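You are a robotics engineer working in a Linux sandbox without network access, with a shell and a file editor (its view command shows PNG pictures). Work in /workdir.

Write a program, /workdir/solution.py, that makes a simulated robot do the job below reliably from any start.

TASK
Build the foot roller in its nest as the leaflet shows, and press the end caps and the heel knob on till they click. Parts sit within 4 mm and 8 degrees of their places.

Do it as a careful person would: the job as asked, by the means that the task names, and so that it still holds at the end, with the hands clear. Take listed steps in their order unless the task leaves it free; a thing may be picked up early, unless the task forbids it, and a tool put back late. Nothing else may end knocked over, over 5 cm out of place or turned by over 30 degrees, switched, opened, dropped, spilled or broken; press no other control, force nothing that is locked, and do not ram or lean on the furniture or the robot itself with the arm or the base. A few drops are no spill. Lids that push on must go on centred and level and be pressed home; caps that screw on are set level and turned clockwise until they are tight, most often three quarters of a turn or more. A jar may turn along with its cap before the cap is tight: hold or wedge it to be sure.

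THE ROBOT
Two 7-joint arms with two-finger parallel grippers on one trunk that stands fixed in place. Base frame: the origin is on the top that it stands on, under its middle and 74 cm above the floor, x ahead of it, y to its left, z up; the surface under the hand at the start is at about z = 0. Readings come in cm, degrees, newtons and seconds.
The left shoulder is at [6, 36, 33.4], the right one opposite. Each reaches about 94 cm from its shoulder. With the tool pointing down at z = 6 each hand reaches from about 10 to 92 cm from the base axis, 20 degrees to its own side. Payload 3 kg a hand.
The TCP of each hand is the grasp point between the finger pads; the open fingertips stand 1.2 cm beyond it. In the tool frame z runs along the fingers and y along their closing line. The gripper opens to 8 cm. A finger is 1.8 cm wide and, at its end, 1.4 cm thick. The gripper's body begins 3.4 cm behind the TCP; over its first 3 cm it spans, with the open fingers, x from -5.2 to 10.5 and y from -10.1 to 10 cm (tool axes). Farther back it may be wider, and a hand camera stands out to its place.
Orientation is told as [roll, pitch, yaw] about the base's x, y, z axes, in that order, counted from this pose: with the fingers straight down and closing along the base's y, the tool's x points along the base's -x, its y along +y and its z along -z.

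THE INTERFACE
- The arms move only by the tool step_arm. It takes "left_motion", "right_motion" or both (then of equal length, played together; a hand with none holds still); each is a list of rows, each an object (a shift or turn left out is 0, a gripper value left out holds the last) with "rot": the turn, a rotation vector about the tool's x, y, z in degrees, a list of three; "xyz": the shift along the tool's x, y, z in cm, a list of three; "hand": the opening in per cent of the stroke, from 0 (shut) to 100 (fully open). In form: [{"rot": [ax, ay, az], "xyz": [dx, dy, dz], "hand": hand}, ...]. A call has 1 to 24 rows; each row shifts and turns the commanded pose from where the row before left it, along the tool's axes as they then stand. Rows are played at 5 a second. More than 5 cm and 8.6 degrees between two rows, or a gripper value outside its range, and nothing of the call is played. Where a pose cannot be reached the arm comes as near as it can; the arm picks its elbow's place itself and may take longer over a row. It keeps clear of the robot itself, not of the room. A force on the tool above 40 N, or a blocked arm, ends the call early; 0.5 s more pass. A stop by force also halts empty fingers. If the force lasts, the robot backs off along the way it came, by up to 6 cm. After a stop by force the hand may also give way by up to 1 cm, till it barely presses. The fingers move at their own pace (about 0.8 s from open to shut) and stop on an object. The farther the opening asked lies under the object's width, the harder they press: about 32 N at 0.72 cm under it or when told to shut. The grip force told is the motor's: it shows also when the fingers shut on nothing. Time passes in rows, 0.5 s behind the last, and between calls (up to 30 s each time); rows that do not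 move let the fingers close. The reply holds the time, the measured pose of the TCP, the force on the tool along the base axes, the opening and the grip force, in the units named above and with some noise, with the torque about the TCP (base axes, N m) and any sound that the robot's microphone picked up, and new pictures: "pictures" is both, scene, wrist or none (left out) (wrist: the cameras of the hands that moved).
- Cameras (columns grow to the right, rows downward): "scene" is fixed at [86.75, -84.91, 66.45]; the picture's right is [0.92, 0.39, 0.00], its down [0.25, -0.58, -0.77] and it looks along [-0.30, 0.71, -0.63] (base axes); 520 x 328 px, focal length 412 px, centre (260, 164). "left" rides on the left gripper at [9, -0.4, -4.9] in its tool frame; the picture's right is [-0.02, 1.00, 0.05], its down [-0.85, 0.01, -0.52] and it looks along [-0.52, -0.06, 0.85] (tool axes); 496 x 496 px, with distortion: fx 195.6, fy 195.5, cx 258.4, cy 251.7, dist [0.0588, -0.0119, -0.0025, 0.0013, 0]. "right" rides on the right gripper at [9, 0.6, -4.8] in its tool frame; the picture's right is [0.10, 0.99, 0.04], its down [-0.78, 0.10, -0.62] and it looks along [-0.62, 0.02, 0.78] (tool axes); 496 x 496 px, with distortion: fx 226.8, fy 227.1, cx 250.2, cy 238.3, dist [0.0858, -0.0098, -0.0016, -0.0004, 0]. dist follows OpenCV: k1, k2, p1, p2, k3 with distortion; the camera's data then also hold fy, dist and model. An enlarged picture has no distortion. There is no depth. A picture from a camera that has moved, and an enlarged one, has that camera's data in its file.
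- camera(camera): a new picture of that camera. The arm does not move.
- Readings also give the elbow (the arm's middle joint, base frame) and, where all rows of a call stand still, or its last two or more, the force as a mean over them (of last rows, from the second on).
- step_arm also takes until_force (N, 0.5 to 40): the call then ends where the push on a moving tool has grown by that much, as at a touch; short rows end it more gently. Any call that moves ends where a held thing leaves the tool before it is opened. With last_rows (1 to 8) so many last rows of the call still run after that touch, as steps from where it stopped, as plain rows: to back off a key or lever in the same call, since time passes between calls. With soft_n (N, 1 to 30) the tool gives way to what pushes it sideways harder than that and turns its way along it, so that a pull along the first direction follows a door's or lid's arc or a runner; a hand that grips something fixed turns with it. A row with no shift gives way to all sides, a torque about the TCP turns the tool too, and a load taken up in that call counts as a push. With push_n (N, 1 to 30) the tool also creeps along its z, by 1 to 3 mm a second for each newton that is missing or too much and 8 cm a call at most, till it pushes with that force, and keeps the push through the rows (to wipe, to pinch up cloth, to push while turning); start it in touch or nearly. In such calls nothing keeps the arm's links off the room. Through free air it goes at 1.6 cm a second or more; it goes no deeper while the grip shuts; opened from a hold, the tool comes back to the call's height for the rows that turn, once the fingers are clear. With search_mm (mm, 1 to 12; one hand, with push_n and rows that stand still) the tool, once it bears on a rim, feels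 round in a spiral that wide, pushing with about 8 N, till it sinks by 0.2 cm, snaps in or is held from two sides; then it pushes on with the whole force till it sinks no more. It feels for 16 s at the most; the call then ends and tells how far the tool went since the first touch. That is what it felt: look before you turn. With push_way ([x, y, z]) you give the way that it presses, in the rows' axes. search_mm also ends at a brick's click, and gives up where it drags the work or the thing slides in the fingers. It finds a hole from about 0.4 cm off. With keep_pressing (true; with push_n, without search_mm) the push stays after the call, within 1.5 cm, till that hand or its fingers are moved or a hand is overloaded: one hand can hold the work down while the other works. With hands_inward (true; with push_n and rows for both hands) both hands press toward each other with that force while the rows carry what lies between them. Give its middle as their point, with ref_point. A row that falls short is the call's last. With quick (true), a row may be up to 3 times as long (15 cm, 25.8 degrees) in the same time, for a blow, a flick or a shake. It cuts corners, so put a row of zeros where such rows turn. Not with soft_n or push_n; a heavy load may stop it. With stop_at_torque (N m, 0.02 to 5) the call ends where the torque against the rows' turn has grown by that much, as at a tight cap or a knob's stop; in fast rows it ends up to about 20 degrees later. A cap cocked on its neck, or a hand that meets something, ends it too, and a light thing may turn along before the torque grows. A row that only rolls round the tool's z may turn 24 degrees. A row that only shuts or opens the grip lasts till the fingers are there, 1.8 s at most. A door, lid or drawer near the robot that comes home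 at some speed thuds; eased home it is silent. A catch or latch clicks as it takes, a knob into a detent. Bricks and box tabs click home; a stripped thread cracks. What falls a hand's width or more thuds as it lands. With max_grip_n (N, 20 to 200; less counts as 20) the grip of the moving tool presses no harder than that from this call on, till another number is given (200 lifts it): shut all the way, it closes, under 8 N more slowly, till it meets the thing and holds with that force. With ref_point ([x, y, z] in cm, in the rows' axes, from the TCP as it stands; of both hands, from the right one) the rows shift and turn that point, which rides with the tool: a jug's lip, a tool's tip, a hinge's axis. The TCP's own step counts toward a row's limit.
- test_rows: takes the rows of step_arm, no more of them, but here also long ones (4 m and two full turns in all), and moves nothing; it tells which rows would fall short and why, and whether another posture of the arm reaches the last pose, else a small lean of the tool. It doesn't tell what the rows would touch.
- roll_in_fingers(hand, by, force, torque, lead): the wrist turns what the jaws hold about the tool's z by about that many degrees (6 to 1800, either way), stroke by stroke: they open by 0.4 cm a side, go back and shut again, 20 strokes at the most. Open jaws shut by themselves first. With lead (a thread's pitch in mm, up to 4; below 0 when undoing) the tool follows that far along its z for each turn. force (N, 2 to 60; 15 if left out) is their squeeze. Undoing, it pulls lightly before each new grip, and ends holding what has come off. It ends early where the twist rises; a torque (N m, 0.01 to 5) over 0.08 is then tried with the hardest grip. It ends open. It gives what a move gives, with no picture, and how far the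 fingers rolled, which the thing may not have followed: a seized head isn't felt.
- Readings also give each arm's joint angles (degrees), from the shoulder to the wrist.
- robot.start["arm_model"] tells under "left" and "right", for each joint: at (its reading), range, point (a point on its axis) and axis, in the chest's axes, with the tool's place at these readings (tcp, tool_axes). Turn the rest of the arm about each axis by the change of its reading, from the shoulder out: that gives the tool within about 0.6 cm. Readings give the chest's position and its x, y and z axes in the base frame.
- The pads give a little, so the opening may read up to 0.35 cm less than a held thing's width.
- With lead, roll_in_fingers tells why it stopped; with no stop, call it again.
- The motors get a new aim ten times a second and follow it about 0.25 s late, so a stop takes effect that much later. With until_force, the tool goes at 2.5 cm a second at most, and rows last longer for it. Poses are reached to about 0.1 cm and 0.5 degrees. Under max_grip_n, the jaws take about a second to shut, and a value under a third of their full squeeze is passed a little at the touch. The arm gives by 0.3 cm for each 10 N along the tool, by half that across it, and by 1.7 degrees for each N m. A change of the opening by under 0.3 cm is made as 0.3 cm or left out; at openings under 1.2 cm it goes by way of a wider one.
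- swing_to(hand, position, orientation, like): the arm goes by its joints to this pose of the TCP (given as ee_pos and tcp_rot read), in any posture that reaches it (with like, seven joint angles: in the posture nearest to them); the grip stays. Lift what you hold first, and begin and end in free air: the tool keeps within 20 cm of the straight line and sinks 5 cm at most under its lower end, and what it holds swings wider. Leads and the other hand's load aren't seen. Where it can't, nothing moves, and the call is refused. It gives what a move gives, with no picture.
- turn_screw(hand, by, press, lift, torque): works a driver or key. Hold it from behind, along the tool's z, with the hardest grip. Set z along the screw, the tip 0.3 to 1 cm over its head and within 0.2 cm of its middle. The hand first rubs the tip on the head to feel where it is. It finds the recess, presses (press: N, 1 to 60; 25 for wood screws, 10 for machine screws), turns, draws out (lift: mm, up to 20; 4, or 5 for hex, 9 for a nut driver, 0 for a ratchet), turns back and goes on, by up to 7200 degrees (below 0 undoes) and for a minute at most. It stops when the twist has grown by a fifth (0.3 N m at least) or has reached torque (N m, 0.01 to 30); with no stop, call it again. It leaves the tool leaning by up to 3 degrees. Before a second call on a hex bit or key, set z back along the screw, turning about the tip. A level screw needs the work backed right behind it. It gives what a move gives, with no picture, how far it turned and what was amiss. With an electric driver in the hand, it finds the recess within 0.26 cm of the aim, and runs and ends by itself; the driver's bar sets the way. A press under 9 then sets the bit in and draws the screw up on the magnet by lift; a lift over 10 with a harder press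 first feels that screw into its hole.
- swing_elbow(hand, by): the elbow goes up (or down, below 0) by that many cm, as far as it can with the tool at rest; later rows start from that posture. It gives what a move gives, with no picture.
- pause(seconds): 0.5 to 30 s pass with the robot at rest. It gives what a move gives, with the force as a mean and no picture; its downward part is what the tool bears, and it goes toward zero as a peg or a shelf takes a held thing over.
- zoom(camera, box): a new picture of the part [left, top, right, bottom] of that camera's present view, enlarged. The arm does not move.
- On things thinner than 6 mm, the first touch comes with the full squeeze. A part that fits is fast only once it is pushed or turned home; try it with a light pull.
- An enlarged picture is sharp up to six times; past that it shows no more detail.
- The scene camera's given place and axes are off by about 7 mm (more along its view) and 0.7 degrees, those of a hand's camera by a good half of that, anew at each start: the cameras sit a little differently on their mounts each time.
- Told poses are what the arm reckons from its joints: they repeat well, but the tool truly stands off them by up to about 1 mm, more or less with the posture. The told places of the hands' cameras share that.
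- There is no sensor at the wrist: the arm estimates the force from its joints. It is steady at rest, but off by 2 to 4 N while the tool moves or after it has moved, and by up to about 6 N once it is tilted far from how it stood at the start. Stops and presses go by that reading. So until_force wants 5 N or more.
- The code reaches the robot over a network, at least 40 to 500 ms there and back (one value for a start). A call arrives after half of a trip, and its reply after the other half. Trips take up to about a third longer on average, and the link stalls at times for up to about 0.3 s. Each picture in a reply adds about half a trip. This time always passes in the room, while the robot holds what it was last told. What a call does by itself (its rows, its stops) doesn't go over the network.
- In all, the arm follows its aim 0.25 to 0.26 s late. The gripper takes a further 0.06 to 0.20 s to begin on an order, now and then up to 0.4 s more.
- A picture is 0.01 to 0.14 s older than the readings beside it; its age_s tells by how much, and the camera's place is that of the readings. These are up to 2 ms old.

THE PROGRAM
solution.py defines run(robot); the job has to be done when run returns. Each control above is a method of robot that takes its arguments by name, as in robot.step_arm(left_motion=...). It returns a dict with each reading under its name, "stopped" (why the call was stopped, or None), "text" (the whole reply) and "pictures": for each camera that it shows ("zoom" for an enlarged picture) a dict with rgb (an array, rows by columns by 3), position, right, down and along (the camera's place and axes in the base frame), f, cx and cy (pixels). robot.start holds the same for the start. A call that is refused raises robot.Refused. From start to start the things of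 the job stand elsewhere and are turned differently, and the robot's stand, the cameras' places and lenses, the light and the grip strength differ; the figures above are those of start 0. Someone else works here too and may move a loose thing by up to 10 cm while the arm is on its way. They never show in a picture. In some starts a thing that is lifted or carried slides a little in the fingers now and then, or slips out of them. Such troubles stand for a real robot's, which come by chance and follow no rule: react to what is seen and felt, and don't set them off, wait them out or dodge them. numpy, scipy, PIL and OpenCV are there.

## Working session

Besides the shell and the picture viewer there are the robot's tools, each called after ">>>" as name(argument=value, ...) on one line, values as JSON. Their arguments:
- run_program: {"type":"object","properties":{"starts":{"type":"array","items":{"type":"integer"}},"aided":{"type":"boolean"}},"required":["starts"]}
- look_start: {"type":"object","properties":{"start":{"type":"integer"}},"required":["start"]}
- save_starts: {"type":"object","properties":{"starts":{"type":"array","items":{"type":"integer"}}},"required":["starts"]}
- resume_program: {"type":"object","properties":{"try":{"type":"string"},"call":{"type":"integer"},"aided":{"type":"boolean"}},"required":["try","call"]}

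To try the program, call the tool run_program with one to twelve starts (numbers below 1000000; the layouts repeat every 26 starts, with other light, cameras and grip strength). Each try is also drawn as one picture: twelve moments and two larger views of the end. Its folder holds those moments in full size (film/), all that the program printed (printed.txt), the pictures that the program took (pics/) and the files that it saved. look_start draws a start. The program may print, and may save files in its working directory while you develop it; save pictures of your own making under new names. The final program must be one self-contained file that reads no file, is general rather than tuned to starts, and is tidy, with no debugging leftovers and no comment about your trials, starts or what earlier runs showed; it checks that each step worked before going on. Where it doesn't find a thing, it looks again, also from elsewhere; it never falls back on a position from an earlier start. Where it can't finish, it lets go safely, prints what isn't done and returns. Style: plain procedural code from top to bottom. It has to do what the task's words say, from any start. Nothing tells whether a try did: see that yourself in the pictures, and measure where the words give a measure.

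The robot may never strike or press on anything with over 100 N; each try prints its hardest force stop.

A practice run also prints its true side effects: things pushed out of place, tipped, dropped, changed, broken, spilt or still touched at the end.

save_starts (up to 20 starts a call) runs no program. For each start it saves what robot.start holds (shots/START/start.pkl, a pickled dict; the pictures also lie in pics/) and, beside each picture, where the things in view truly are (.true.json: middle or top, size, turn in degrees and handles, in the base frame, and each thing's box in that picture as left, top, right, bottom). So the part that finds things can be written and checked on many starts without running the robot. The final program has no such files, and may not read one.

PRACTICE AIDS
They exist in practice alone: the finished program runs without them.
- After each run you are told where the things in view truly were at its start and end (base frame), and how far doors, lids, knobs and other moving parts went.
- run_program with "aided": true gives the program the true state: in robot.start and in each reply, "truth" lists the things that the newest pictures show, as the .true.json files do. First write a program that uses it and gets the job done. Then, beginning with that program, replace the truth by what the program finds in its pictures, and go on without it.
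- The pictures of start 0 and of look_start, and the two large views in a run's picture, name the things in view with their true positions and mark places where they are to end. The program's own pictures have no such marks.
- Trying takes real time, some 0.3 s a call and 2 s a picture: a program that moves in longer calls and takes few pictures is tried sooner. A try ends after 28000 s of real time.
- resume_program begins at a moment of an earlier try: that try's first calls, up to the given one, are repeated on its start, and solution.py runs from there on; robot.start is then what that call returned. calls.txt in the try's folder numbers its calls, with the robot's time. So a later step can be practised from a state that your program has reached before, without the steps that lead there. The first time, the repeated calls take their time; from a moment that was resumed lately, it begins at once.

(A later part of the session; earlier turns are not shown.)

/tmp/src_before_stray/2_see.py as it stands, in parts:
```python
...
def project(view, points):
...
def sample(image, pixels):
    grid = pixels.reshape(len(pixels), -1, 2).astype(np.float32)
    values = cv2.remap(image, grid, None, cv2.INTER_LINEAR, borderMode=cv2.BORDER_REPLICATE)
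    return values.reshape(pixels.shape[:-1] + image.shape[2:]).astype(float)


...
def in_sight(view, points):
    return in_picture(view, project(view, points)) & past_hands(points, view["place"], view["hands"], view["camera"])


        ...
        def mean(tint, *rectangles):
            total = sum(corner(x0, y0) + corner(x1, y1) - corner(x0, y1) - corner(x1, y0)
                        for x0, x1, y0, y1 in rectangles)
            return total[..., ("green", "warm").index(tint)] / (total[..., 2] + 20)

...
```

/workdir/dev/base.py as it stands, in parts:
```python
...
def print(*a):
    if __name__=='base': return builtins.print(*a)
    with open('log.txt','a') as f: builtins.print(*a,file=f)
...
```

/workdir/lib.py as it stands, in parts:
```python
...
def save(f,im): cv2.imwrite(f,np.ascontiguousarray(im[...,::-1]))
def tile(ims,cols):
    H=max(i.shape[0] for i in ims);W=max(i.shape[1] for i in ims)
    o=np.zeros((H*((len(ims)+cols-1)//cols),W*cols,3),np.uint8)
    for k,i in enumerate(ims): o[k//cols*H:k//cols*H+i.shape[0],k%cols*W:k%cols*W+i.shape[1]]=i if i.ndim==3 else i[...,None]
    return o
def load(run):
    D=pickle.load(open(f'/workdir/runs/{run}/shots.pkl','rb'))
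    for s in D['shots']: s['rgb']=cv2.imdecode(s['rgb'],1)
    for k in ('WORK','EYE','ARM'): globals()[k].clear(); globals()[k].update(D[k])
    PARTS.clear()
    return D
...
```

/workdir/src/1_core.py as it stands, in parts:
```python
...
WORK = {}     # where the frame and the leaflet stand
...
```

```bash
cd /workdir && cat src/6_job.py src/dbg.py
```

```text
# ---------------------------------------------------------------- the steps of the job

def refit_frame(view, seek=False):
    """Measures the frame anew, as it can creep; tells whether the picture was good for that."""
    before = dict(WORK)
    share = fit_frame([view], [3, 3, 0.05, 3, 0] if seek else [0.3, 0.3, 0.05, 0.5, 0], (0.4, 0.25, 0.12), seek)
    log("   refit", share, (WORK["origin"] - before["origin"]) @ WORK["axes"], heading_of(before["axes"][:, 0])); keep(view, "refit", before=before) #D
    if share < 0.85:
        WORK.update(before)
    return share >= 0.85


def review(robot, parts):
    """Looks at the frame from above, from both sides if need be; returns the parts that don't show."""
    for hand in sorted(HANDS, key=lambda hand: norm(pose(hand)[0] - WORK["origin"])):
        headings = [SIDE[hand] * heading for heading in (-90, -60, -120, 90, 60, 120, 0, 180)]
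        view = look_at(robot, hand, to_base([-2.5, 0, 2]), headings, [22, 28], frame_ball())
        if view:
            if not refit_frame(view):
                refit_frame(view, seek=True)
            parts = [part for part in parts if not shows(view, part)]
            log("  review", hand, [show(p) for p in parts]) #D
            if not parts:
                break
    return parts


def slot_y(slot):
    return WALL_IN - (slot + 0.5) * ROLLER_LENGTH


def row_of(x):
    """The rollers that the leaflet shows in a row, from the side where the axle goes in."""
    return [{"kind": kind, "centre": to_base((x, slot_y(slot), ROLLER_Z)), "axis": WORK["axes"][:, 1], "slot": slot}
            for slot, kind in enumerate(PATTERN[ROWS.index(x)])]


def close_up(robot, hand, x):
    """Pushes a row's first three rollers together with the shut fingers, to make room for the fourth."""
    axes = tool_axes(np.copysign(90, heading_of(pose(hand)[1][:, 0])))
    touch = to_base((x, slot_y(2.5), ROLLER_Z)) + WORK["axes"] @ [0, -0.9, 0.9]
    ahead = WORK["axes"][:, 1]
    set_jaws(robot, hand, 0)
    glide(robot, hand, touch - 1.0 * ahead + 3 * Z, axes)
    if glide(robot, hand, touch - 1.0 * ahead, step=0.4, until_force=8):
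        glide(robot, hand, touch + 0.2 * ahead, step=0.1, until_force=7)
        log("  closed up", (pose(hand)[0] - touch) @ WORK["axes"], force(hand) @ WORK["axes"]) #D
        glide(robot, hand, touch - 0.7 * ahead, step=0.15)
    rise(robot, hand)


def place_roller(robot, x, slot):
    """Lowers a roller into its row, a little short of its place, and slides it up to the wall or near its neighbour."""
    kind, last = PATTERN[ROWS.index(x)][slot], slot == 3
    entry = slot_y(slot) - (0.2 if last else 0.5 + 0.1 * slot)
    goal = {"hands": ("right", "left"), "axis": Y, "headings": (90, -90), "lean": 15,
            "way": [(x, entry, 7.0), (x, entry, ROLLER_Z + 0.3)]}
    hand = fetch(robot, kind, goal)
    if not hand:
        return False
    refit_frame(snap(robot, hand, frame_ball()))
    low, on_wall = ROLLER_Z + 0.12, WALL_TOP + 1.7
    for _ in range(7):
        move_load(robot, hand, (x, entry, 6.7), Y)
        move_load(robot, hand, (x, entry, low), Y, 0.2, until_force=8)
        if holds(hand) and low + 0.35 < load_at(hand)[2] < on_wall - 0.2:
            move_load(robot, hand, (x, entry, low), Y, 0.2, until_force=16)
        if not holds(hand):
            return False
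        height = load_at(hand)[2]
        log("  lowered", entry, load_at(hand), force(hand)) #D
        if height < low + 0.35:
            if not last:
                end = slot_y(slot) - (0.12 * slot if slot else -0.35)
                move_load(robot, hand, (x, end, low + 0.05), Y, 0.1, until_force=7)
            done = let_go(robot, hand, fitted=(x, slot))
            if done and slot == 2:
                close_up(robot, hand, x)
            return done
        entry += 0.1 if last and abs(height - on_wall) < 0.17 else -0.1 if last else -0.35
        move_load(robot, hand, load_at(hand) * [1, 1, 0] + 6.7 * Z, Y)
    set_down(robot, hand)
    return False


def laid(x, first=0):
    return [part for part in PARTS if part.get("fitted") in [(x, slot) for slot in range(first, 4)]]


def loosen(robot, x, first):
    """Looks for strays in the frame. From a slot on, a row's rollers count as such and will be taken out."""
    for part in laid(x, first):
        part["fitted"] = False
    survey(robot, COLOURS, (x, 0))


def fill_row(robot, x):
    """Lays in the rollers that a row lacks, till a look from above shows all four in their places."""
    for _ in range(8):
        survey(robot, COLOURS, STORES["brown"])
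        full = all(place_roller(robot, x, slot) for slot in range(len(laid(x)), 4))
        missing = review(robot, row_of(x)[:len(laid(x))])
        if full and not missing:
            return True
        loosen(robot, x, missing[0]["slot"] if missing else 4)
    return False


def sight_axle(robot, hand, point):
    """Holds an axle's tip before the frame's wall, where it shows plainly, to see how the axle points."""
    level = HELD[hand]["axis"]
    for droop in (0, 5, -5):
        HELD[hand]["axis"] = turn(Y, droop) @ level
        move_load(robot, hand, point, -Y)
        if not holds(hand):
            return
        place, axes = pose(hand)
        axle = carried(HELD[hand], place, axes)
        tip = axle["centre"] + WORK["scale"] * (AXLE_TIP - 0.7) * axle["axis"]
        shifts = np.array(list(product(np.arange(-0.6, 0.6, 0.03), [0], np.arange(-1.3, 1.3, 0.03))))
        view = snap(robot, hand, np.array([[*tip, 2.5]]))
        seen, strength = disc_at(view, tip + shifts @ WORK["axes"].T, 0.36)
        true_of(robot, axle); keep(view, "tip", fit=dict(axle, axis=unit(seen - axle["centre"]))); log("   tip", droop, (seen - tip) @ WORK["axes"], strength, "err", err_of(dict(axle, axis=unit(seen - axle["centre"])), WORK["axes"])) #D
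        if strength > 0.15:
            level = unit(seen - axle["centre"]) @ axes
            break
    HELD[hand]["axis"] = level


def place_axle(robot, x):
    """Threads an axle through the near wall, the row of rollers and the far wall."""
    home = np.array([x, WALL_OUT + 1.03, HOLE_Z])
    start = np.array([x, WALL_OUT + AXLE_TIP + 0.8, HOLE_Z])
    goal = {"hands": ("left", "right"), "axis": -Y, "headings": (90,), "lean": 25,
            "way": [start + [0, 1, 2.5], *np.linspace(start, home + 0.3 * Y, 10)]}
    survey(robot, ("axle", "knob", "cap"), STORES["axle"])
    hand = fetch(robot, "axle", goal)
    if not hand:
        return False
    for count, nudge in enumerate(np.array(NUDGES)):
        if count % 3 == 0:
            sight_axle(robot, hand, start + [1.4, 0.6, -0.2])
        move_load(robot, hand, start + nudge, -Y, until_force=12)
        entered = move_load(robot, hand, start + nudge - 3 * Y, -Y, 0.2, until_force=8)
        if entered and move_load(robot, hand, home + nudge / 2 + 3.5 * Y, -Y, 0.5, until_force=12):
            move_load(robot, hand, home - 0.2 * Y, -Y, 0.25, until_force=12)
        if not holds(hand):
            return False
        log("  pushed", nudge, load_at(hand), force(hand) @ WORK["axes"]) #D
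        if norm(load_at(hand) - home) < 0.45:
            return let_go(robot, hand, fitted=True)
        move_load(robot, hand, start + nudge + 0.6 * Y, -Y, 0.8, until_force=25)
        if not holds(hand) or entered and count > 1:
            break
    set_down(robot, hand)
    return False


def build_row(robot, x):
    """Fills a row and threads its axle; rollers that keep stopping the axle are laid in anew."""
    for attempt in range(4):
        if attempt == 3:
            loosen(robot, x, 0)
        if not fill_row(robot, x):
            break
        if place_axle(robot, x):
            return True
    return False


def press(robot, ways, clicks):
    """Presses with each hand along its way, harder and harder, till one more click is heard; then eases off."""
    rest = {hand: force(hand) for hand in ways}
    first = {hand: pose(hand)[0] for hand in ways}
    for wanted in [4] * 3 + list(range(6, 33, 2)) + [32] * 3:
        if NOW["clicks"] > clicks or sum((pose(hand)[0] - first[hand]) @ way for hand, way in ways.items()) > 1.5:
            break
        lacking = {hand: wanted + (force(hand) - rest[hand]) @ way for hand, way in ways.items()}
        if not play(robot, {hand: [(ORDERED[hand][0] + np.clip(lacking[hand] / 35, -0.1, 0.2) * way, ORDERED[hand][1])]
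                            for hand, way in ways.items()}):
            break
        log("   press", wanted, *[np.r_[-(force(h) - rest[h]) @ w, (pose(h)[0] - first[h]) @ w] for h, w in ways.items()]) #D
    play(robot, {hand: line_to(hand, pose(hand)[0] - 0.05 * way, ORDERED[hand][1], 5) for hand, way in ways.items()})


def back_axle(robot, hand, x):
    """Sets the side of the shut fingers behind an axle's head."""
    beside = body_balls(OTHER[hand], joints(OTHER[hand]))
    touch = to_base((x, WALL_OUT + 2.05, HOLE_Z)) + WORK["axes"] @ [0, 0.95, 0.1]
    away = WORK["axes"][:, 1]
    way = [touch + 2 * away + HOVER * Z, touch + 1.5 * away, touch + 0.5 * away]
    for roll, lean, heading in product((0, 15, -15, 30, -30), (0, 8, 16), (90, 70, 110)):
        axes = tool_axes(heading, lean, roll)
        q = reach(hand, [(place, axes) for place in way], 0, beside=beside)
        if q is not None:
            set_jaws(robot, hand, 0)
            log("  back", roll, lean, heading, q.round()) #D
            if follow(robot, hand, q) and glide(robot, hand, way[1], axes, until_force=10):
                glide(robot, hand, touch, axes, 0.2, until_force=7)
                return True
    log("  no backing pose") #D
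    return False


def seat(robot, hand, goal, backing=None):
    """Slips the load on at the end of the goal's way and presses it home; tells whether it clicked.

    On a rim it feels for the hole. After a miss it backs off and looks at the load again.
    """
    home, axis, clicks = goal["way"][-1], goal["axis"], NOW["clicks"]
    way = WORK["axes"] @ axis
    for _ in range(3):
        move_load(robot, hand, home - 1.7 * axis, axis)
        move_load(robot, hand, home - 0.3 * axis, axis, 0.12, until_force=8)
        if holds(hand) and (home - load_at(hand)) @ axis > 0.65:
            log("  on rim", load_at(hand) - home) #D
            play(robot, {hand: [ORDERED[hand]] * 3}, push_n=10, push_way=(way @ pose(hand)[1]).tolist(), search_mm=4)
            ORDERED[hand] = pose(hand)
        if not holds(hand):
            return False
        log("  slipped on", load_at(hand) - home, force(hand) @ WORK["axes"]) #D
        if norm(home - load_at(hand)) < 0.75:
            press(robot, {hand: way, backing: -way} if backing else {hand: way}, clicks)
        if NOW["clicks"] > clicks:
            return True
        glide(robot, hand, pose(hand)[0] - 1.5 * way, step=0.3, until_force=15)
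        if move_load(robot, hand, goal["way"][0], axis, until_force=15):
            inspect(robot, hand)
    return False


def place_cap(robot, x):
    """Slips a cap on an axle's tip and presses it home against the other hand.

    The way starts over the bare board, against which the cap shows well in the fingers.
    """
    home = np.array([x, -WALL_OUT - 1.2, HOLE_Z - 0.07])
    home = home + OFFSET[[0, 2, 1]] #D
    goal = {"hands": ("right",), "axis": Y, "headings": (-90,), "lean": 20,
            "way": [home + [0, -13, 1.5], home - 2.5 * Y, home]}
    survey(robot, ("knob", "cap"), STORES["cap"])
    hand = fetch(robot, "cap", goal)
    if not hand:
        return False
    other = OTHER[hand]
    if move_load(robot, hand, goal["way"][1], Y) and back_axle(robot, other, x):
        clicked = seat(robot, hand, goal, other)
        glide(robot, other, pose(other)[0] + WORK["axes"][:, 1])
        rise(robot, other)
        if clicked:
            return let_go(robot, hand, fitted=True)
    set_down(robot, hand)
    return False


def place_knob(robot):
    """Sets the knob's peg in the socket and presses it home."""
    home = SOCKET + 2.45 * Z
    home = home + OFFSET #D
    goal = {"hands": ("left", "right"), "axis": -Z, "headings": (90, -90, 60, -60, 120, -120, 30, -30, 0), "lean": 46,
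            "way": [home + 4 * Z, home]}
    survey(robot, ("knob",), STORES["knob"])
    hand = fetch(robot, "knob", goal)
    if not hand:
        return False
    if seat(robot, hand, goal):
        return let_go(robot, hand, fitted=True)
    set_down(robot, hand)
    return False


def build(robot):
    """Takes the leaflet's steps in their order; returns what is left undone, if anything."""
    if not measure_frame(robot):
        return "everything, as the frame was not found"
    survey(robot, ("axle", "knob", "cap"), STORES["axle"])
    survey(robot, ("knob", "cap"), STORES["cap"])
    for p in PARTS: log("   ", show(p)) #D
    for number, x in enumerate(ROWS, 1):
        if not build_row(robot, x):
            return f"the {'axle' if len(laid(x)) == 4 else 'rollers'} of row {number}, and all later steps"
    for number, x in enumerate(ROWS, 1):
        review(robot, [])
        if not any(place_cap(robot, x) for _ in range(3)):
            return f"the end cap of row {number}, and all later steps"
    review(robot, [])
    if not any(place_knob(robot) for _ in range(3)):
        return "the heel knob"
    knobs = [part for part in PARTS if part["kind"] == "knob" and part.get("fitted")]
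    if review(robot, [roller for x in ROWS for roller in row_of(x)] + knobs):
        return "the last look does not show every roller and the knob in its place"
    return None


def withdraw(robot):
    """Lays down whatever the hands still hold and takes them clear of the work."""
    for hand in sorted(HANDS, key=lambda hand: norm(pose(hand)[0] - WORK["origin"])):
        ORDERED[hand] = pose(hand)
        set_down(robot, hand)
        if not park(robot, hand):
            rise(robot, hand, 10)


def run(robot):
    note(robot.start)
    load_arms(robot.start)
    load_eyes(robot.start)
    try:
        undone = guarded(robot, build) #D
        #F undone = build(robot)
    except robot.Refused as refusal:
        undone = f"the rest of the job, as the robot refused a call ({refusal})"
    withdraw(robot)
    final(robot) #D
    print("Not done: " + undone if undone else "The foot roller is built.")




import pickle, builtins, time, traceback
SHOTS=[]; TRUE=[None]; np.set_printoptions(precision=2,suppress=True,linewidth=250)
def log(*a):
    with open('log.txt','a') as f: builtins.print('%6.1f'%NOW.get('t',0),*[np.round(x,2) if isinstance(x,(np.ndarray,float)) else x for x in a],file=f)
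def keep(view,tag,**kw):
    v={k:x for k,x in view.items() if k!='tints'}
    SHOTS.append(dict(v,tag=tag,t=NOW['t'],rgb=cv2.imencode('.png',view['rgb'])[1],WORK=dict(WORK),PARTS=[dict(p) for p in PARTS],HELD=dict(HELD),board=EYE.get(view['camera'],{}).get('board'),**kw)); return view
def dump(robot):
    pickle.dump(dict(shots=SHOTS,truth=robot.start.get('truth'),WORK=WORK,EYE=EYE,ARM=ARM,PARTS=PARTS),open('shots.pkl','wb'))
def show(p): return '%s %s h%.0f d%.0f s%.2f'%(p['kind'],to_work(p['centre']).round(2),heading_of(p['axis']),90-angle(p['axis'],-Z),p.get('score',0))
def mid(p): return p['centre']+(p['axis']*7.88*WORK['scale'] if p['kind']=='axle' else 0)
def true_of(robot,p):
    T=[t for t in LAST.get('truth') or [] if norm(mid(p)-t['centre'])<2.5 and {'axle':'roller axle'}.get(p['kind'],p['kind']) in t['name']]
    TRUE[0]=min(T,key=lambda t:norm(mid(p)-t['centre'])) if T else None
    return TRUE[0]
def err_of(p,axes):
    t=TRUE[0]
    return None if t is None else np.r_[(mid(p)-t['centre'])@axes,(np.degrees(np.arctan2(p['axis'][1],p['axis'][0]))-t['yaw'])%180-90,t.get('tilt',0)]
LAST={}
def guarded(robot,f):
    zoom=robot.zoom
    def z(**k):
        r=zoom(**k); LAST['truth']=r.get('truth'); return r
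    robot.zoom=z
    try: return f(robot)
    except Exception: log(traceback.format_exc()); return 'EXCEPTION '+traceback.format_exc()[-300:]
def final(robot):
    try:
        for hand,h in (('right',[-60,-90,-30]),('left',[60,90,30])):
            if hand in HELD: continue
            v=look_at(robot,hand,to_base([-2.5,0,2]),h,[22],frame_ball())
            if v: keep(v,'final')
        for t in sorted(LAST.get('truth') or [],key=lambda t:(-round(to_work(np.array(t['centre']))[0]/3),-to_work(np.array(t['centre']))[1])): log('END',t['name'],to_work(np.array(t['centre'])),(t['yaw']+heading_of(X)+90)%180-90,t.get('tilt'))
        park(robot,'left')
    except Exception: log(traceback.format_exc())
    log('cpu',time.process_time()); dump(robot)
OFFSET=np.zeros(3)
```

```bash
cd /workdir && ls; ls runs 2>/dev/null | tail -12; cat lib.py | head -40; cat odd.sh
```

```text
__pycache__
build.sh
dev
ed.py
f.sh
fin.py
lg.sh
lib.py
mkres.py
mont.py
odd.sh
pics
runs
sh.py
shots
solution.py
src
start0
t.py
truths.txt
v
038_start35
039_start53
039_start55
039_start58
039_start62
040_start55
041_start13
041_start15
041_start16
041_start17
041_start18
041_start19
import glob,pickle,time,sys
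for f in sorted(glob.glob('/workdir/src/[0-9]_*.py')): exec(compile(open(f).read(),f,'exec'))
np.set_printoptions(precision=2,suppress=True,linewidth=200)
def save(f,im): cv2.imwrite(f,np.ascontiguousarray(im[...,::-1]))
def tile(ims,cols):
    H=max(i.shape[0] for i in ims);W=max(i.shape[1] for i in ims)
    o=np.zeros((H*((len(ims)+cols-1)//cols),W*cols,3),np.uint8)
    for k,i in enumerate(ims): o[k//cols*H:k//cols*H+i.shape[0],k%cols*W:k%cols*W+i.shape[1]]=i if i.ndim==3 else i[...,None]
    return o
def load(run):
    D=pickle.load(open(f'/workdir/runs/{run}/shots.pkl','rb'))
    for s in D['shots']: s['rgb']=cv2.imdecode(s['rgb'],1)
    for k in ('WORK','EYE','ARM'): globals()[k].clear(); globals()[k].update(D[k])
    PARTS.clear()
    return D
def load14(n):
    D=load(f'014_start{n}');W,E=pickle.loads(pickle.load(open('/workdir/dev/cal14.pkl','rb'))[n]);WORK.update(W);EYE.update(E)
    D['shots']=[corrected(s,EYE[s['camera']]['error']) if s['camera'] in EYE else s for s in D['shots']]
    return D
N14=(78,79,80,81,83,84,85,86,87,88)
def draw(v,parts,size=None,crop=None):
    im=v['rgb'].copy();k=1;o=np.zeros(2)
    if crop is not None:
        c=project(v,crop[0]);h=crop[1]*v['f']/((crop[0]-v['place'])@v['axes'][:,2]);k=size/(2*h);o=c-h
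        im=cv2.warpAffine(im,np.array([[k,0,-k*o[0]],[0,k,-k*o[1]]]),(size,size),flags=cv2.INTER_CUBIC)
    for p in parts:
        for pts,_ in outline(v,p):
            for u in (project(v,pts)-o)*k: cv2.circle(im,tuple(np.round(u).astype(int)),0 if crop is None else 1,(255,255,0),-1)
    return im
def show(p): return '%s %s h%.0f d%.0f s%.2f'%(p['kind'],to_work(p['centre']),heading_of(p['axis']),90-angle(p['axis'],-Z),p.get('score',0))
def terr(p,T):
    c=p['centre']+(p['axis']*7.88*WORK['scale'] if p['kind']=='axle' else 0)
    t=min(T,key=lambda t:norm(c-t['centre']))
    if norm(c-t['centre'])>1.5: return None
    return np.r_[(c-t['centre'])@WORK['axes'],(np.degrees(np.arctan2(p['axis'][1],p['axis'][0]))-t['yaw'])%180-90]
def log(*a): pass
def keep(v,*a,**k): return v
def use(v):
    WORK.update(v['WORK']);PARTS[:]=[dict(p) for p in v['PARTS']];HELD.clear();HELD.update(v['HELD'])
    if v.get('board') is not None: EYE[v['camera']]['board']=v['board']
#!/bin/bash
# odd.sh run : the unusual lines of a run's log
for r in "$@"; do echo "== $r snaps $(grep -c 'snap' runs/$r/log.txt) grips $(grep -c '  grip' runs/$r/log.txt) closes $(grep -c '  close ' runs/$r/log.txt) lowered $(grep -c 'lowered' runs/$r/log.txt) pushed $(grep -c pushed runs/$r/log.txt) surveys $(grep -c survey runs/$r/log.txt) F $(grep -m1 '  grip' runs/$r/log.txt | awk '{print $5}')"
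python3 - runs/$r/log.txt <<'PY'
import sys,re
N=0;NR=0
for l in open(sys.argv[1]):
    l=re.sub(r'\[ ','[',re.sub(r' +',' ',l.strip()));w=l.split()
    if len(w)<2: continue
    nums=lambda k:[float(x) for x in re.findall(r'\[([^\]]*)\]',l)[k].replace(',',' ').split()]
    k=w[1]
    if k in('press','grip','END','survey','let','closed','back','fetch','axle','cap','knob','glide','slipped','cpu'): continue
    if k=='!!' and ('touch' in l or 'snap' in l or 'it sank' in l): continue
    if k=='refit' and float(w[2])>.85 and max(map(abs,nums(0)))<.25: continue
    if k=='lowered' and nums(0)[2]<3.2: continue
    if k=='review' and '[]' in l: continue
    if k=='posture' and float(w[-1])>1: continue
    if k=='close' and float(re.search(r' s([\d.]+)',l)[1])>.55: continue
    if k=='inspect' and float(w[3])>.4 and max(map(abs,nums(0)))<.3 and max(map(abs,nums(1)))<6 and ('None' in l or max(map(abs,nums(2)[:3]))<.3): continue
    if k=='tip' and w[2]=='0' and max(map(abs,nums(0)))<.35 and float(l.split('] ')[1].split()[0])>.15: continue
    if k=='pushed' and nums(1)[1]<8.5: continue
    if k=='frame' and float(w[2])>.9: continue
    if k=='on' and abs(nums(0)[2])>.8: continue
    if k in('no','would'):
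        NR+=1
        if NR>3: continue
    N+=1
    if N<25: print(l[:150])
PY
done
```

```bash
cd /workdir && ls runs/041_start13 runs/041_start13/film | head -40; ls shots | tr '\n' ' '; cat sh.py
```

```text
runs/041_start13:
calls.txt
film
film.png
log.txt
pics
printed.txt
shots.pkl
solution.py

runs/041_start13/film:
00_0s.png
01_51s.png
02_89s.png
03_155s.png
04_250s.png
05_397s.png
06_548s.png
07_751s.png
08_929s.png
09_1145s.png
10_1340s.png
11_1614s.png
0 1 10 11 12 2 26 27 28 3 31 4 5 52 53 57 6 7 8 9 # python3 sh.py run size cols t1 t2-t3 tag...
exec(open('lib.py').read())
D=load(sys.argv[1]);ims=[]
for v in D['shots']:
    for a in sys.argv[4:]:
        r=a.split('-')
        if a==v['tag'] or (a[0].isdigit() and float(r[0])-.6<=v['t']<=float(r[-1])+.6):
            use(v);ims.append(small(v,[v['fit']] if 'fit' in v else PARTS,int(sys.argv[2])));break
save('v/a.png',tile(ims,int(sys.argv[3])))
```

View /workdir/runs/041_start18/film.png

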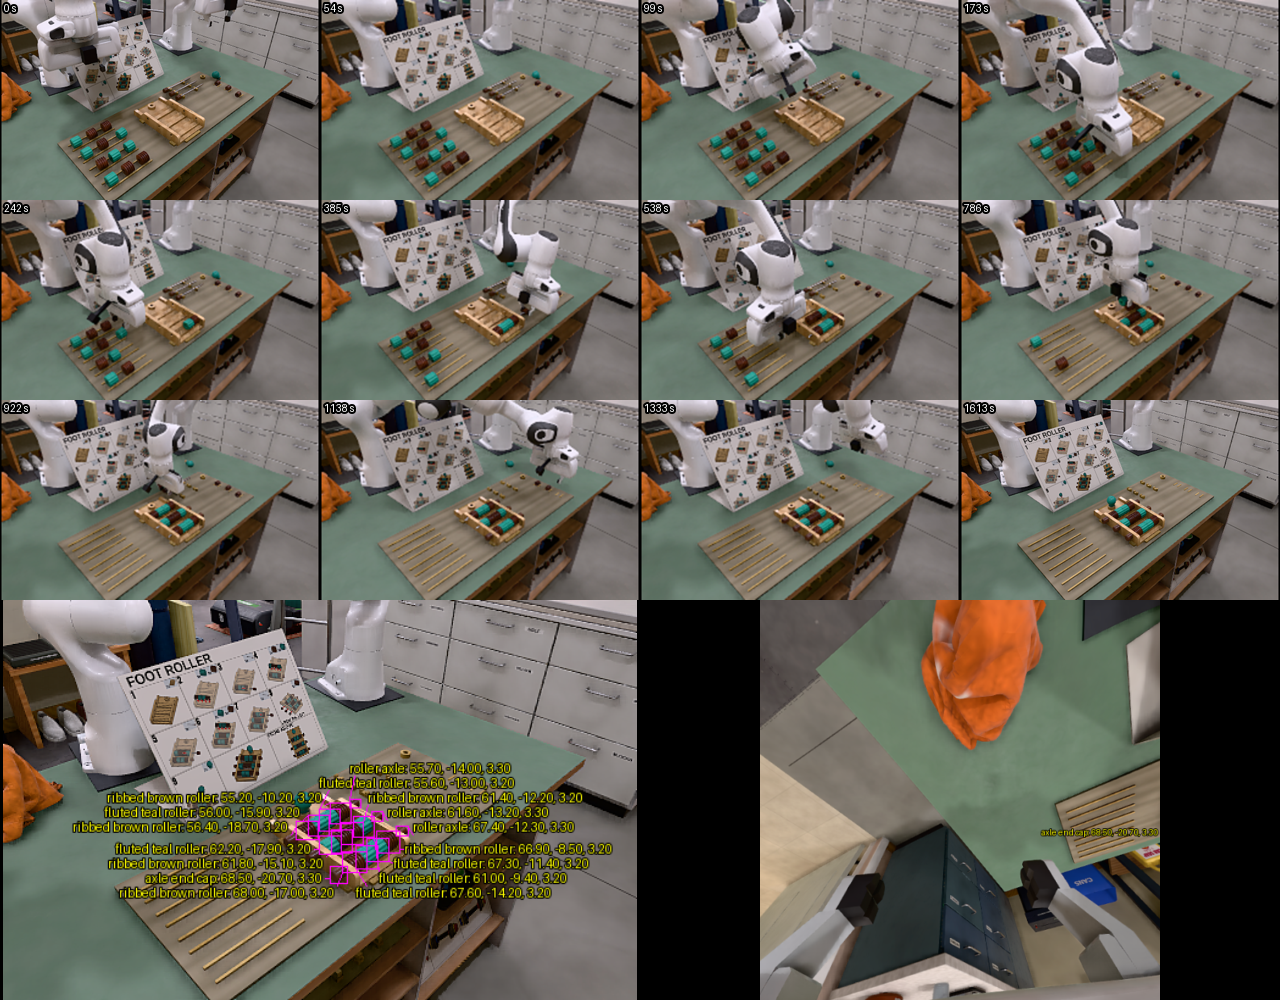

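```bash
cd /workdir && cat > /tmp/l.py <<'E'
exec(open('lib.py').read())
import glob
ims=[]
for n in (13,15,16,17,18,19):
    D=load(f'041_start{n}')
    o,A=WORK['leaflet']
    c,s=np.cos(np.radians(31)),np.sin(np.radians(31))
    up=A@np.array([-s,0,c]);al=A[:,1]
    best=None
    for v in D['shots']:
        if v['tag'] not in('survey','start','final','refit'): continue
        pts=o+np.linspace(13,0,260)[:,None,None]*up+np.linspace(-10,21,620)[:,None]*al
        seen=in_sight(v,pts[::20,::20]).mean()
        px=project(v,pts[[0,0,-1,-1],[0,-1,-1,0]])
        area=cv2.contourArea(px.astype(np.float32))
        n_=np.cross(al,up)
        if (v['place']-o)@(A@np.array([c,0,s]))<3: continue
        sc=seen**4*area
        if best is None or sc>best[0]: best=(sc,sample(v['rgb'],project(v,pts)).astype(np.uint8),v['tag'])
    f=[v for v in D['shots'] if v['tag']=='final'][0]
    ims.append(np.hstack([best[1],cv2.resize(f['rgb'],(260,260),interpolation=cv2.INTER_AREA)]));print(n,best[0],best[2])
save('v/a.png',tile(ims,2))
E
python3 /tmp/l.py
```

```text
13 3503.609596577627 survey
15 6800.102811919941 refit
16 5047.555282556036 start
17 1076.7378295896233 start
18 4300.128716176683 start
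19 6310.922209439535 start
```

View /workdir/v/a.png

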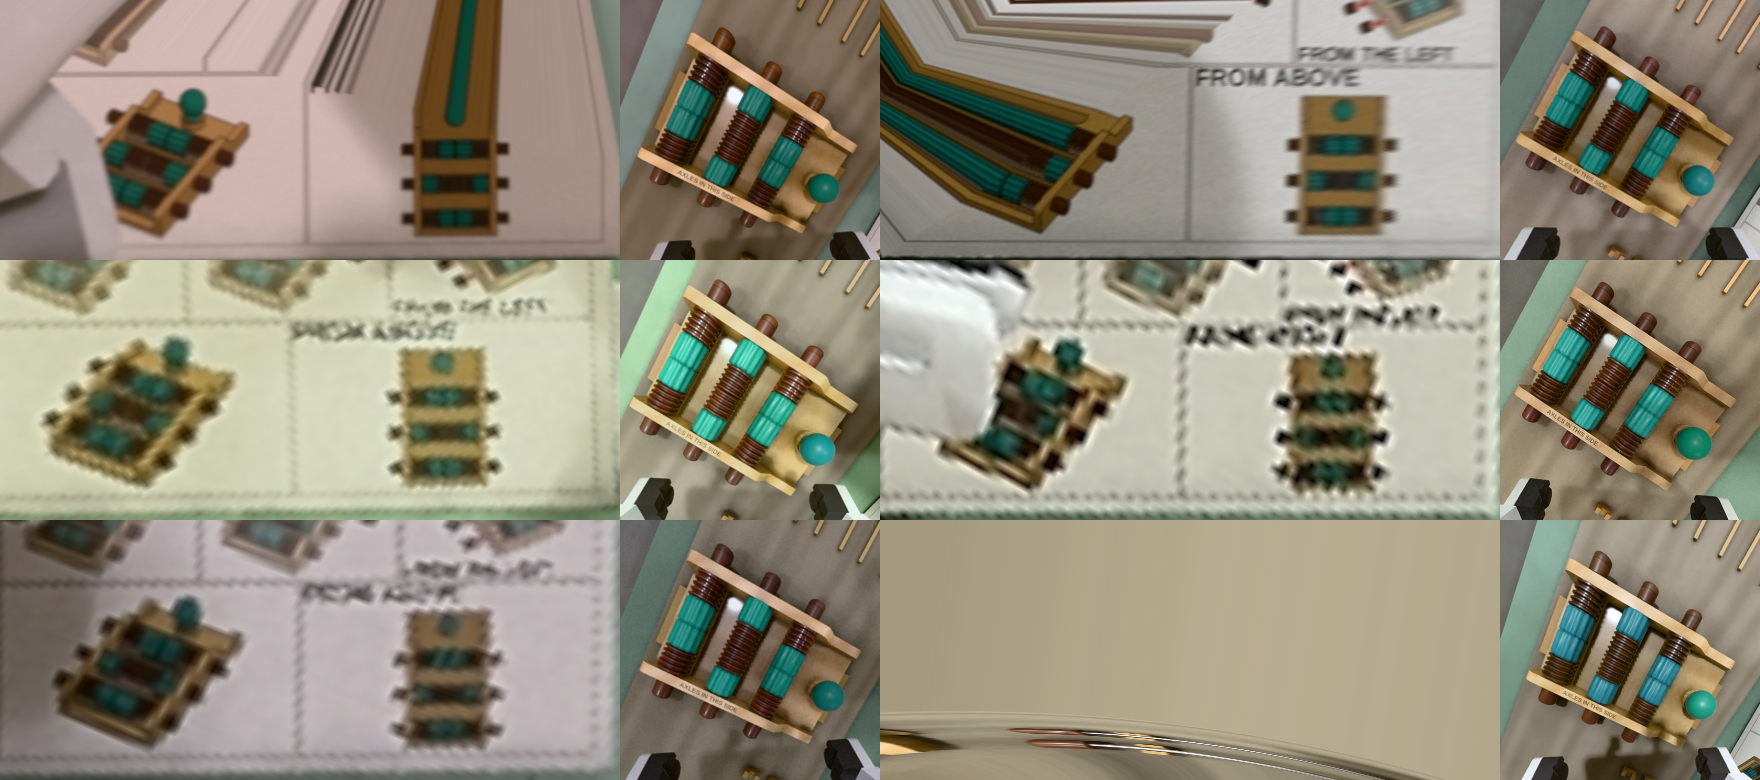

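```bash
cd /workdir && python3 -c "
import cv2
im=cv2.imread(sorted(__import__('glob').glob('runs/041_start19/film/*.png'))[-1]);print(im.shape)
cv2.imwrite('v/b.png',cv2.resize(im,None,fx=2.2,fy=2.2,interpolation=cv2.INTER_CUBIC))"; for n in 13 15 16 17 18 19; do echo == $n; grep -E "tip|inspect axle|fetch axle|pushed" runs/041_start$n/log.txt | cut -c1-170; done
```

```text
(400, 640, 3)
== 13
 391.4 fetch axle [-9.26 12.91  1.24] h90 d0 s0.89 ('left', [25, 31, 15, 119, -21, 40, -204], [0.0, 0.16, -0.99], 2.54) None 1.42
 429.9    inspect axle 0.96 [ 0.36 -0.01 -0.12] [-0.3  0.  -2.6] guess err None 1.99
 432.0    tip 0 [-0.06 -0.   -0.28] -0.0 err None
 433.7    tip 5 [0.   0.   1.28] 0.0 err None
 436.2    tip -5 [-0.03  0.   -1.27] -0.0 err None
 450.8   pushed [0. 0. 0.] [6.15 8.24 3.  ] [-2.16  6.5   2.8 ]
 693.4 fetch axle [-13.17  12.91   1.24] h90 d-0 s0.83 ('left', [34, 27, 9, 124, -16, 37, -204], [-0.0, 0.16, -0.99], 2.54) None 1.35
 731.0    inspect axle 0.97 [ 0.11 -0.01  0.03] [-0.1  0.  -0.6] guess err None 1.99
 733.1    tip 0 [ 0.24 -0.   -0.34] -0.0 err None
 734.8    tip 5 [0.18 0.   1.04] 0.0 err None
 736.6    tip -5 [ 0.54  0.   -1.18] -0.0 err None
 751.2   pushed [0. 0. 0.] [0.08 8.24 2.94] [-1.17 10.89  3.  ]
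 992.2 fetch axle [-17.09  12.83   1.24] h91 d-0 s0.86 ('left', [43, 24, 3, 129, -11, 35, -204], [-0.0, 0.16, -0.99], 3.49) None 1.33
1028.4    inspect axle 0.94 [0.11 0.   0.01] [-0.1 -0.  -0.9] guess err None 1.99
1030.6    tip 0 [ 0.09  0.   -1.3 ] 0.04 err None
1032.1    tip 5 [0.03 0.   1.28] 0.0 err None
1033.8    tip -5 [-0.03 -0.   -1.3 ] -0.0 err None
1048.6   pushed [0. 0. 0.] [-5.97  8.31  2.89] [-0.64  1.54 -1.2 ]
== 15
 343.6 fetch axle [-9.47 12.73  1.25] h90 d0 s0.82 ('left', [26, 36, 26, 111, -31, 46, -204], [0.0, 0.16, -0.99], 2.46) None 1.36
 377.5    inspect axle 0.82 [0.13 0.02 0.01] [-0.2  0.  -1.5] guess err None 1.91
 378.9    tip 0 [0.06 0.   0.02] 0.81 err None
 392.1   pushed [0. 0. 0.] [5.99 8.1  2.84] [-1.93  6.06  0.9 ]
 614.3 fetch axle [-13.4   12.77   1.25] h91 d-0 s0.79 ('left', [33, 31, 19, 117, -25, 42, -204], [-0.0, 0.16, -0.99], 2.26) None 1.32
 648.0    inspect axle 0.82 [ 0.13  0.01 -0.01] [-0.2 -0.  -1.4] guess err None 1.91
 649.3    tip 0 [ 0.03 -0.   -0.01] 0.96 err None
 662.3   pushed [0. 0. 0.] [-0.01  8.16  2.87] [-4.36  6.14  1.8 ]
 854.5 fetch axle [-17.32  12.7    1.25] h90 d-0 s0.76 ('left', [79, 30, -26, 121, 32, 44, 114], [-0.21, -0.0, -0.98], 3.41) None 1.48
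 886.3    inspect axle 0.88 [0.11 0.03 0.  ] [ 0.  -0.  -1.2] guess err None 1.92
 887.6    tip 0 [-0.03  0.   -1.18] -0.0 err None
 888.5    tip 5 [-0.27 -0.    0.17] 0.0 err None
 889.6    tip -5 [-0.45  0.   -1.3 ] -0.0 err None
 902.6   pushed [0. 0. 0.] [-6.09  8.18  2.86] [-1.19  4.21  0.9 ]
== 16
 342.1 fetch axle [-9.32 12.75  1.25] h90 d0 s0.76 ('left', [26, 28, -3, 125, -17, 24, 82], [0.0, 0.16, -0.99], 2.84) None 1.35
 377.0    inspect axle 0.84 [0.08 0.03 0.04] [-0.2 -0.  -1.1] guess err None 2.05
 378.5    tip 0 [ 0.12 -0.   -0.01] 0.54 err None
 392.1   pushed [0. 0. 0.] [5.98 8.12 2.85] [1.3  1.11 1.6 ]
 600.3 fetch axle [-13.23  12.75   1.25] h90 d-0 s0.70 ('left', [24, 24, -3, 132, -20, 21, 83], [-0.0, 0.16, -0.99], 2.84) None 1.36
 634.5    inspect axle 0.87 [0.01 0.03 0.03] [0. 0. 0.] guess err None 2.05
 636.1    tip 0 [ 0.  -0.  -0.1] 0.58 err None
 649.7   pushed [0. 0. 0.] [-0.01  8.06  3.02] [ 0.4   0.72 -1.6 ]
 866.2 fetch axle [-17.2   12.79   1.25] h90 d-0 s0.75 ('left', [21, 21, -3, 139, -24, 17, 84], [-0.0, 0.16, -0.99], 3.54) None 1.39
 902.2    inspect axle 0.83 [0.17 0.03 0.13] [-0.1 -0.  -0.6] guess err None 2.05
 903.7    tip 0 [-0.03 -0.   -0.13] 0.43 err None
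 917.3   pushed [0. 0. 0.] [-6.01  7.98  2.83] [ 0.63  1.87 -0.8 ]
== 17
 344.1 fetch axle [-9.3  12.91  1.24] h90 d0 s0.85 ('left', [24, 25, 12, 129, -18, 36, -204], [-0.0, 0.16, -0.99], 2.49) None 1.37
 378.1    inspect axle 0.63 [-0.23  0.01  0.13] [ 2.3 -0.   9.1] guess err None 1.94
 379.6    tip 0 [0.   0.   0.05] 0.41 err None
 392.9   pushed [0. 0. 0.] [6.11 8.06 2.84] [-0.21  1.92 -0.1 ]
 601.8 fetch axle [-13.21  12.83   1.25] h91 d-0 s0.81 ('left', [34, 22, 5, 133, -13, 33, -204], [-0.0, 0.16, -0.99], 2.49) None 1.36
 636.8    inspect axle 0.7 [-0.16  0.01  0.1 ] [ 1.9 -0.   8.1] guess err None 1.94
 638.3    tip 0 [ 0.12 -0.    0.02] 0.44 err None
 651.6   pushed [0. 0. 0.] [-0.05  8.08  2.86] [ 3.41  1.17 -1.  ]
 860.2 fetch axle [-17.    12.9    1.24] h91 d-0 s0.79 ('left', [45, 19, -2, 137, -8, 31, -204], [-0.0, 0.16, -0.99], 3.44) None 1.31
 893.7    inspect axle 0.61 [-0.28  0.03  0.2 ] [2.  0.  8.2] guess err None 1.94
 895.2    tip 0 [ 0.06  0.   -0.01] 0.42 err None
 908.4   pushed [0. 0. 0.] [-5.99  8.15  2.87] [ 1.76  1.19 -1.3 ]
== 18
 339.2 fetch axle [-9.22 12.9   1.24] h90 d0 s0.83 ('left', [24, 35, 18, 111, -24, 45, -204], [0.0, 0.16, -0.99], 2.5) None 1.38
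 373.6    inspect axle 0.85 [-0.05  0.02  0.1 ] [0.2 0.  1. ] guess err None 1.97
 375.1    tip 0 [ 0.09 -0.   -1.06] 0.42 err None
 388.2   pushed [0. 0. 0.] [6.04 8.13 3.01] [ 0.91  4.92 -1.9 ]
 621.8 fetch axle [-13.07  12.82   1.25] h91 d0 s0.78 ('left', [33, 31, 12, 117, -18, 41, -204], [-0.0, 0.16, -0.99], 2.5) None 1.39
 655.0    inspect axle 0.84 [ 0.05  0.01 -0.01] [-0.1  0.  -0.5] guess err None 1.97
 656.3    tip 0 [-0.03 -0.   -0.07] 0.41 err None
 669.2   pushed [0. 0. 0.] [0.11 8.16 2.98] [-2.22  7.89 -0.6 ]
 899.2 fetch axle [-17.05  12.84   1.24] h91 d-0 s0.76 ('left', [41, 28, 6, 122, -13, 39, -204], [-0.0, 0.16, -0.99], 3.45) None 1.37
 933.1    inspect axle 0.82 [-0.01  0.   -0.01] [-0.1  0.  -0.4] guess err None 1.97
 934.4    tip 0 [ 0.12 -0.   -0.07] 0.45 err None
 947.3   pushed [0. 0. 0.] [-6.01  8.22  2.87] [-2.83  9.48  1.5 ]
== 19
 341.9 fetch axle [-9.37 12.81  1.25] h90 d0 s0.71 ('left', [26, 26, 11, 126, -18, 37, -204], [-0.0, 0.16, -0.99], 2.73) None 1.31
 375.9    inspect axle 0.56 [-0.48 -0.01  0.41] [ 2.8  0.  10.8] guess err None 1.93
 377.4    tip 0 [0.   0.   0.29] 0.99 err None
 390.3   pushed [0. 0. 0.] [5.88 8.04 2.8 ] [ 0.78  3.   -2.8 ]
 592.4 fetch axle [-13.39  12.16   1.25] h90 d0 s0.72 ('left', [36, 24, 5, 130, -13, 35, -204], [0.0, 0.16, -0.99], 2.28) None 1.37
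 627.7    inspect axle 0.54 [-0.5  -0.03  0.44] [ 3.3  0.  12.2] guess err None 1.93
 629.0    tip 0 [-0.18 -0.    0.29] 0.96 err None
 642.1   pushed [0. 0. 0.] [0.   7.97 2.67] [-0.1   1.99 -2.9 ]
 846.1 fetch axle [-17.33  12.78   1.25] h90 d0 s0.74 ('left', [24, 23, 19, 132, -12, 37, -204], [-0.1, 0.16, -0.98], 3.43) None 1.31
 881.1    inspect axle 0.76 [ 0.05  0.02 -0.06] [-0.1  0.  -0.9] guess err None 1.93
 882.4    tip 0 [-0.24 -0.    0.11] 0.95 err None
 895.6   pushed [0. 0. 0.] [-5.95  8.25  2.91] [-0.72  1.22 -0.5 ]
```

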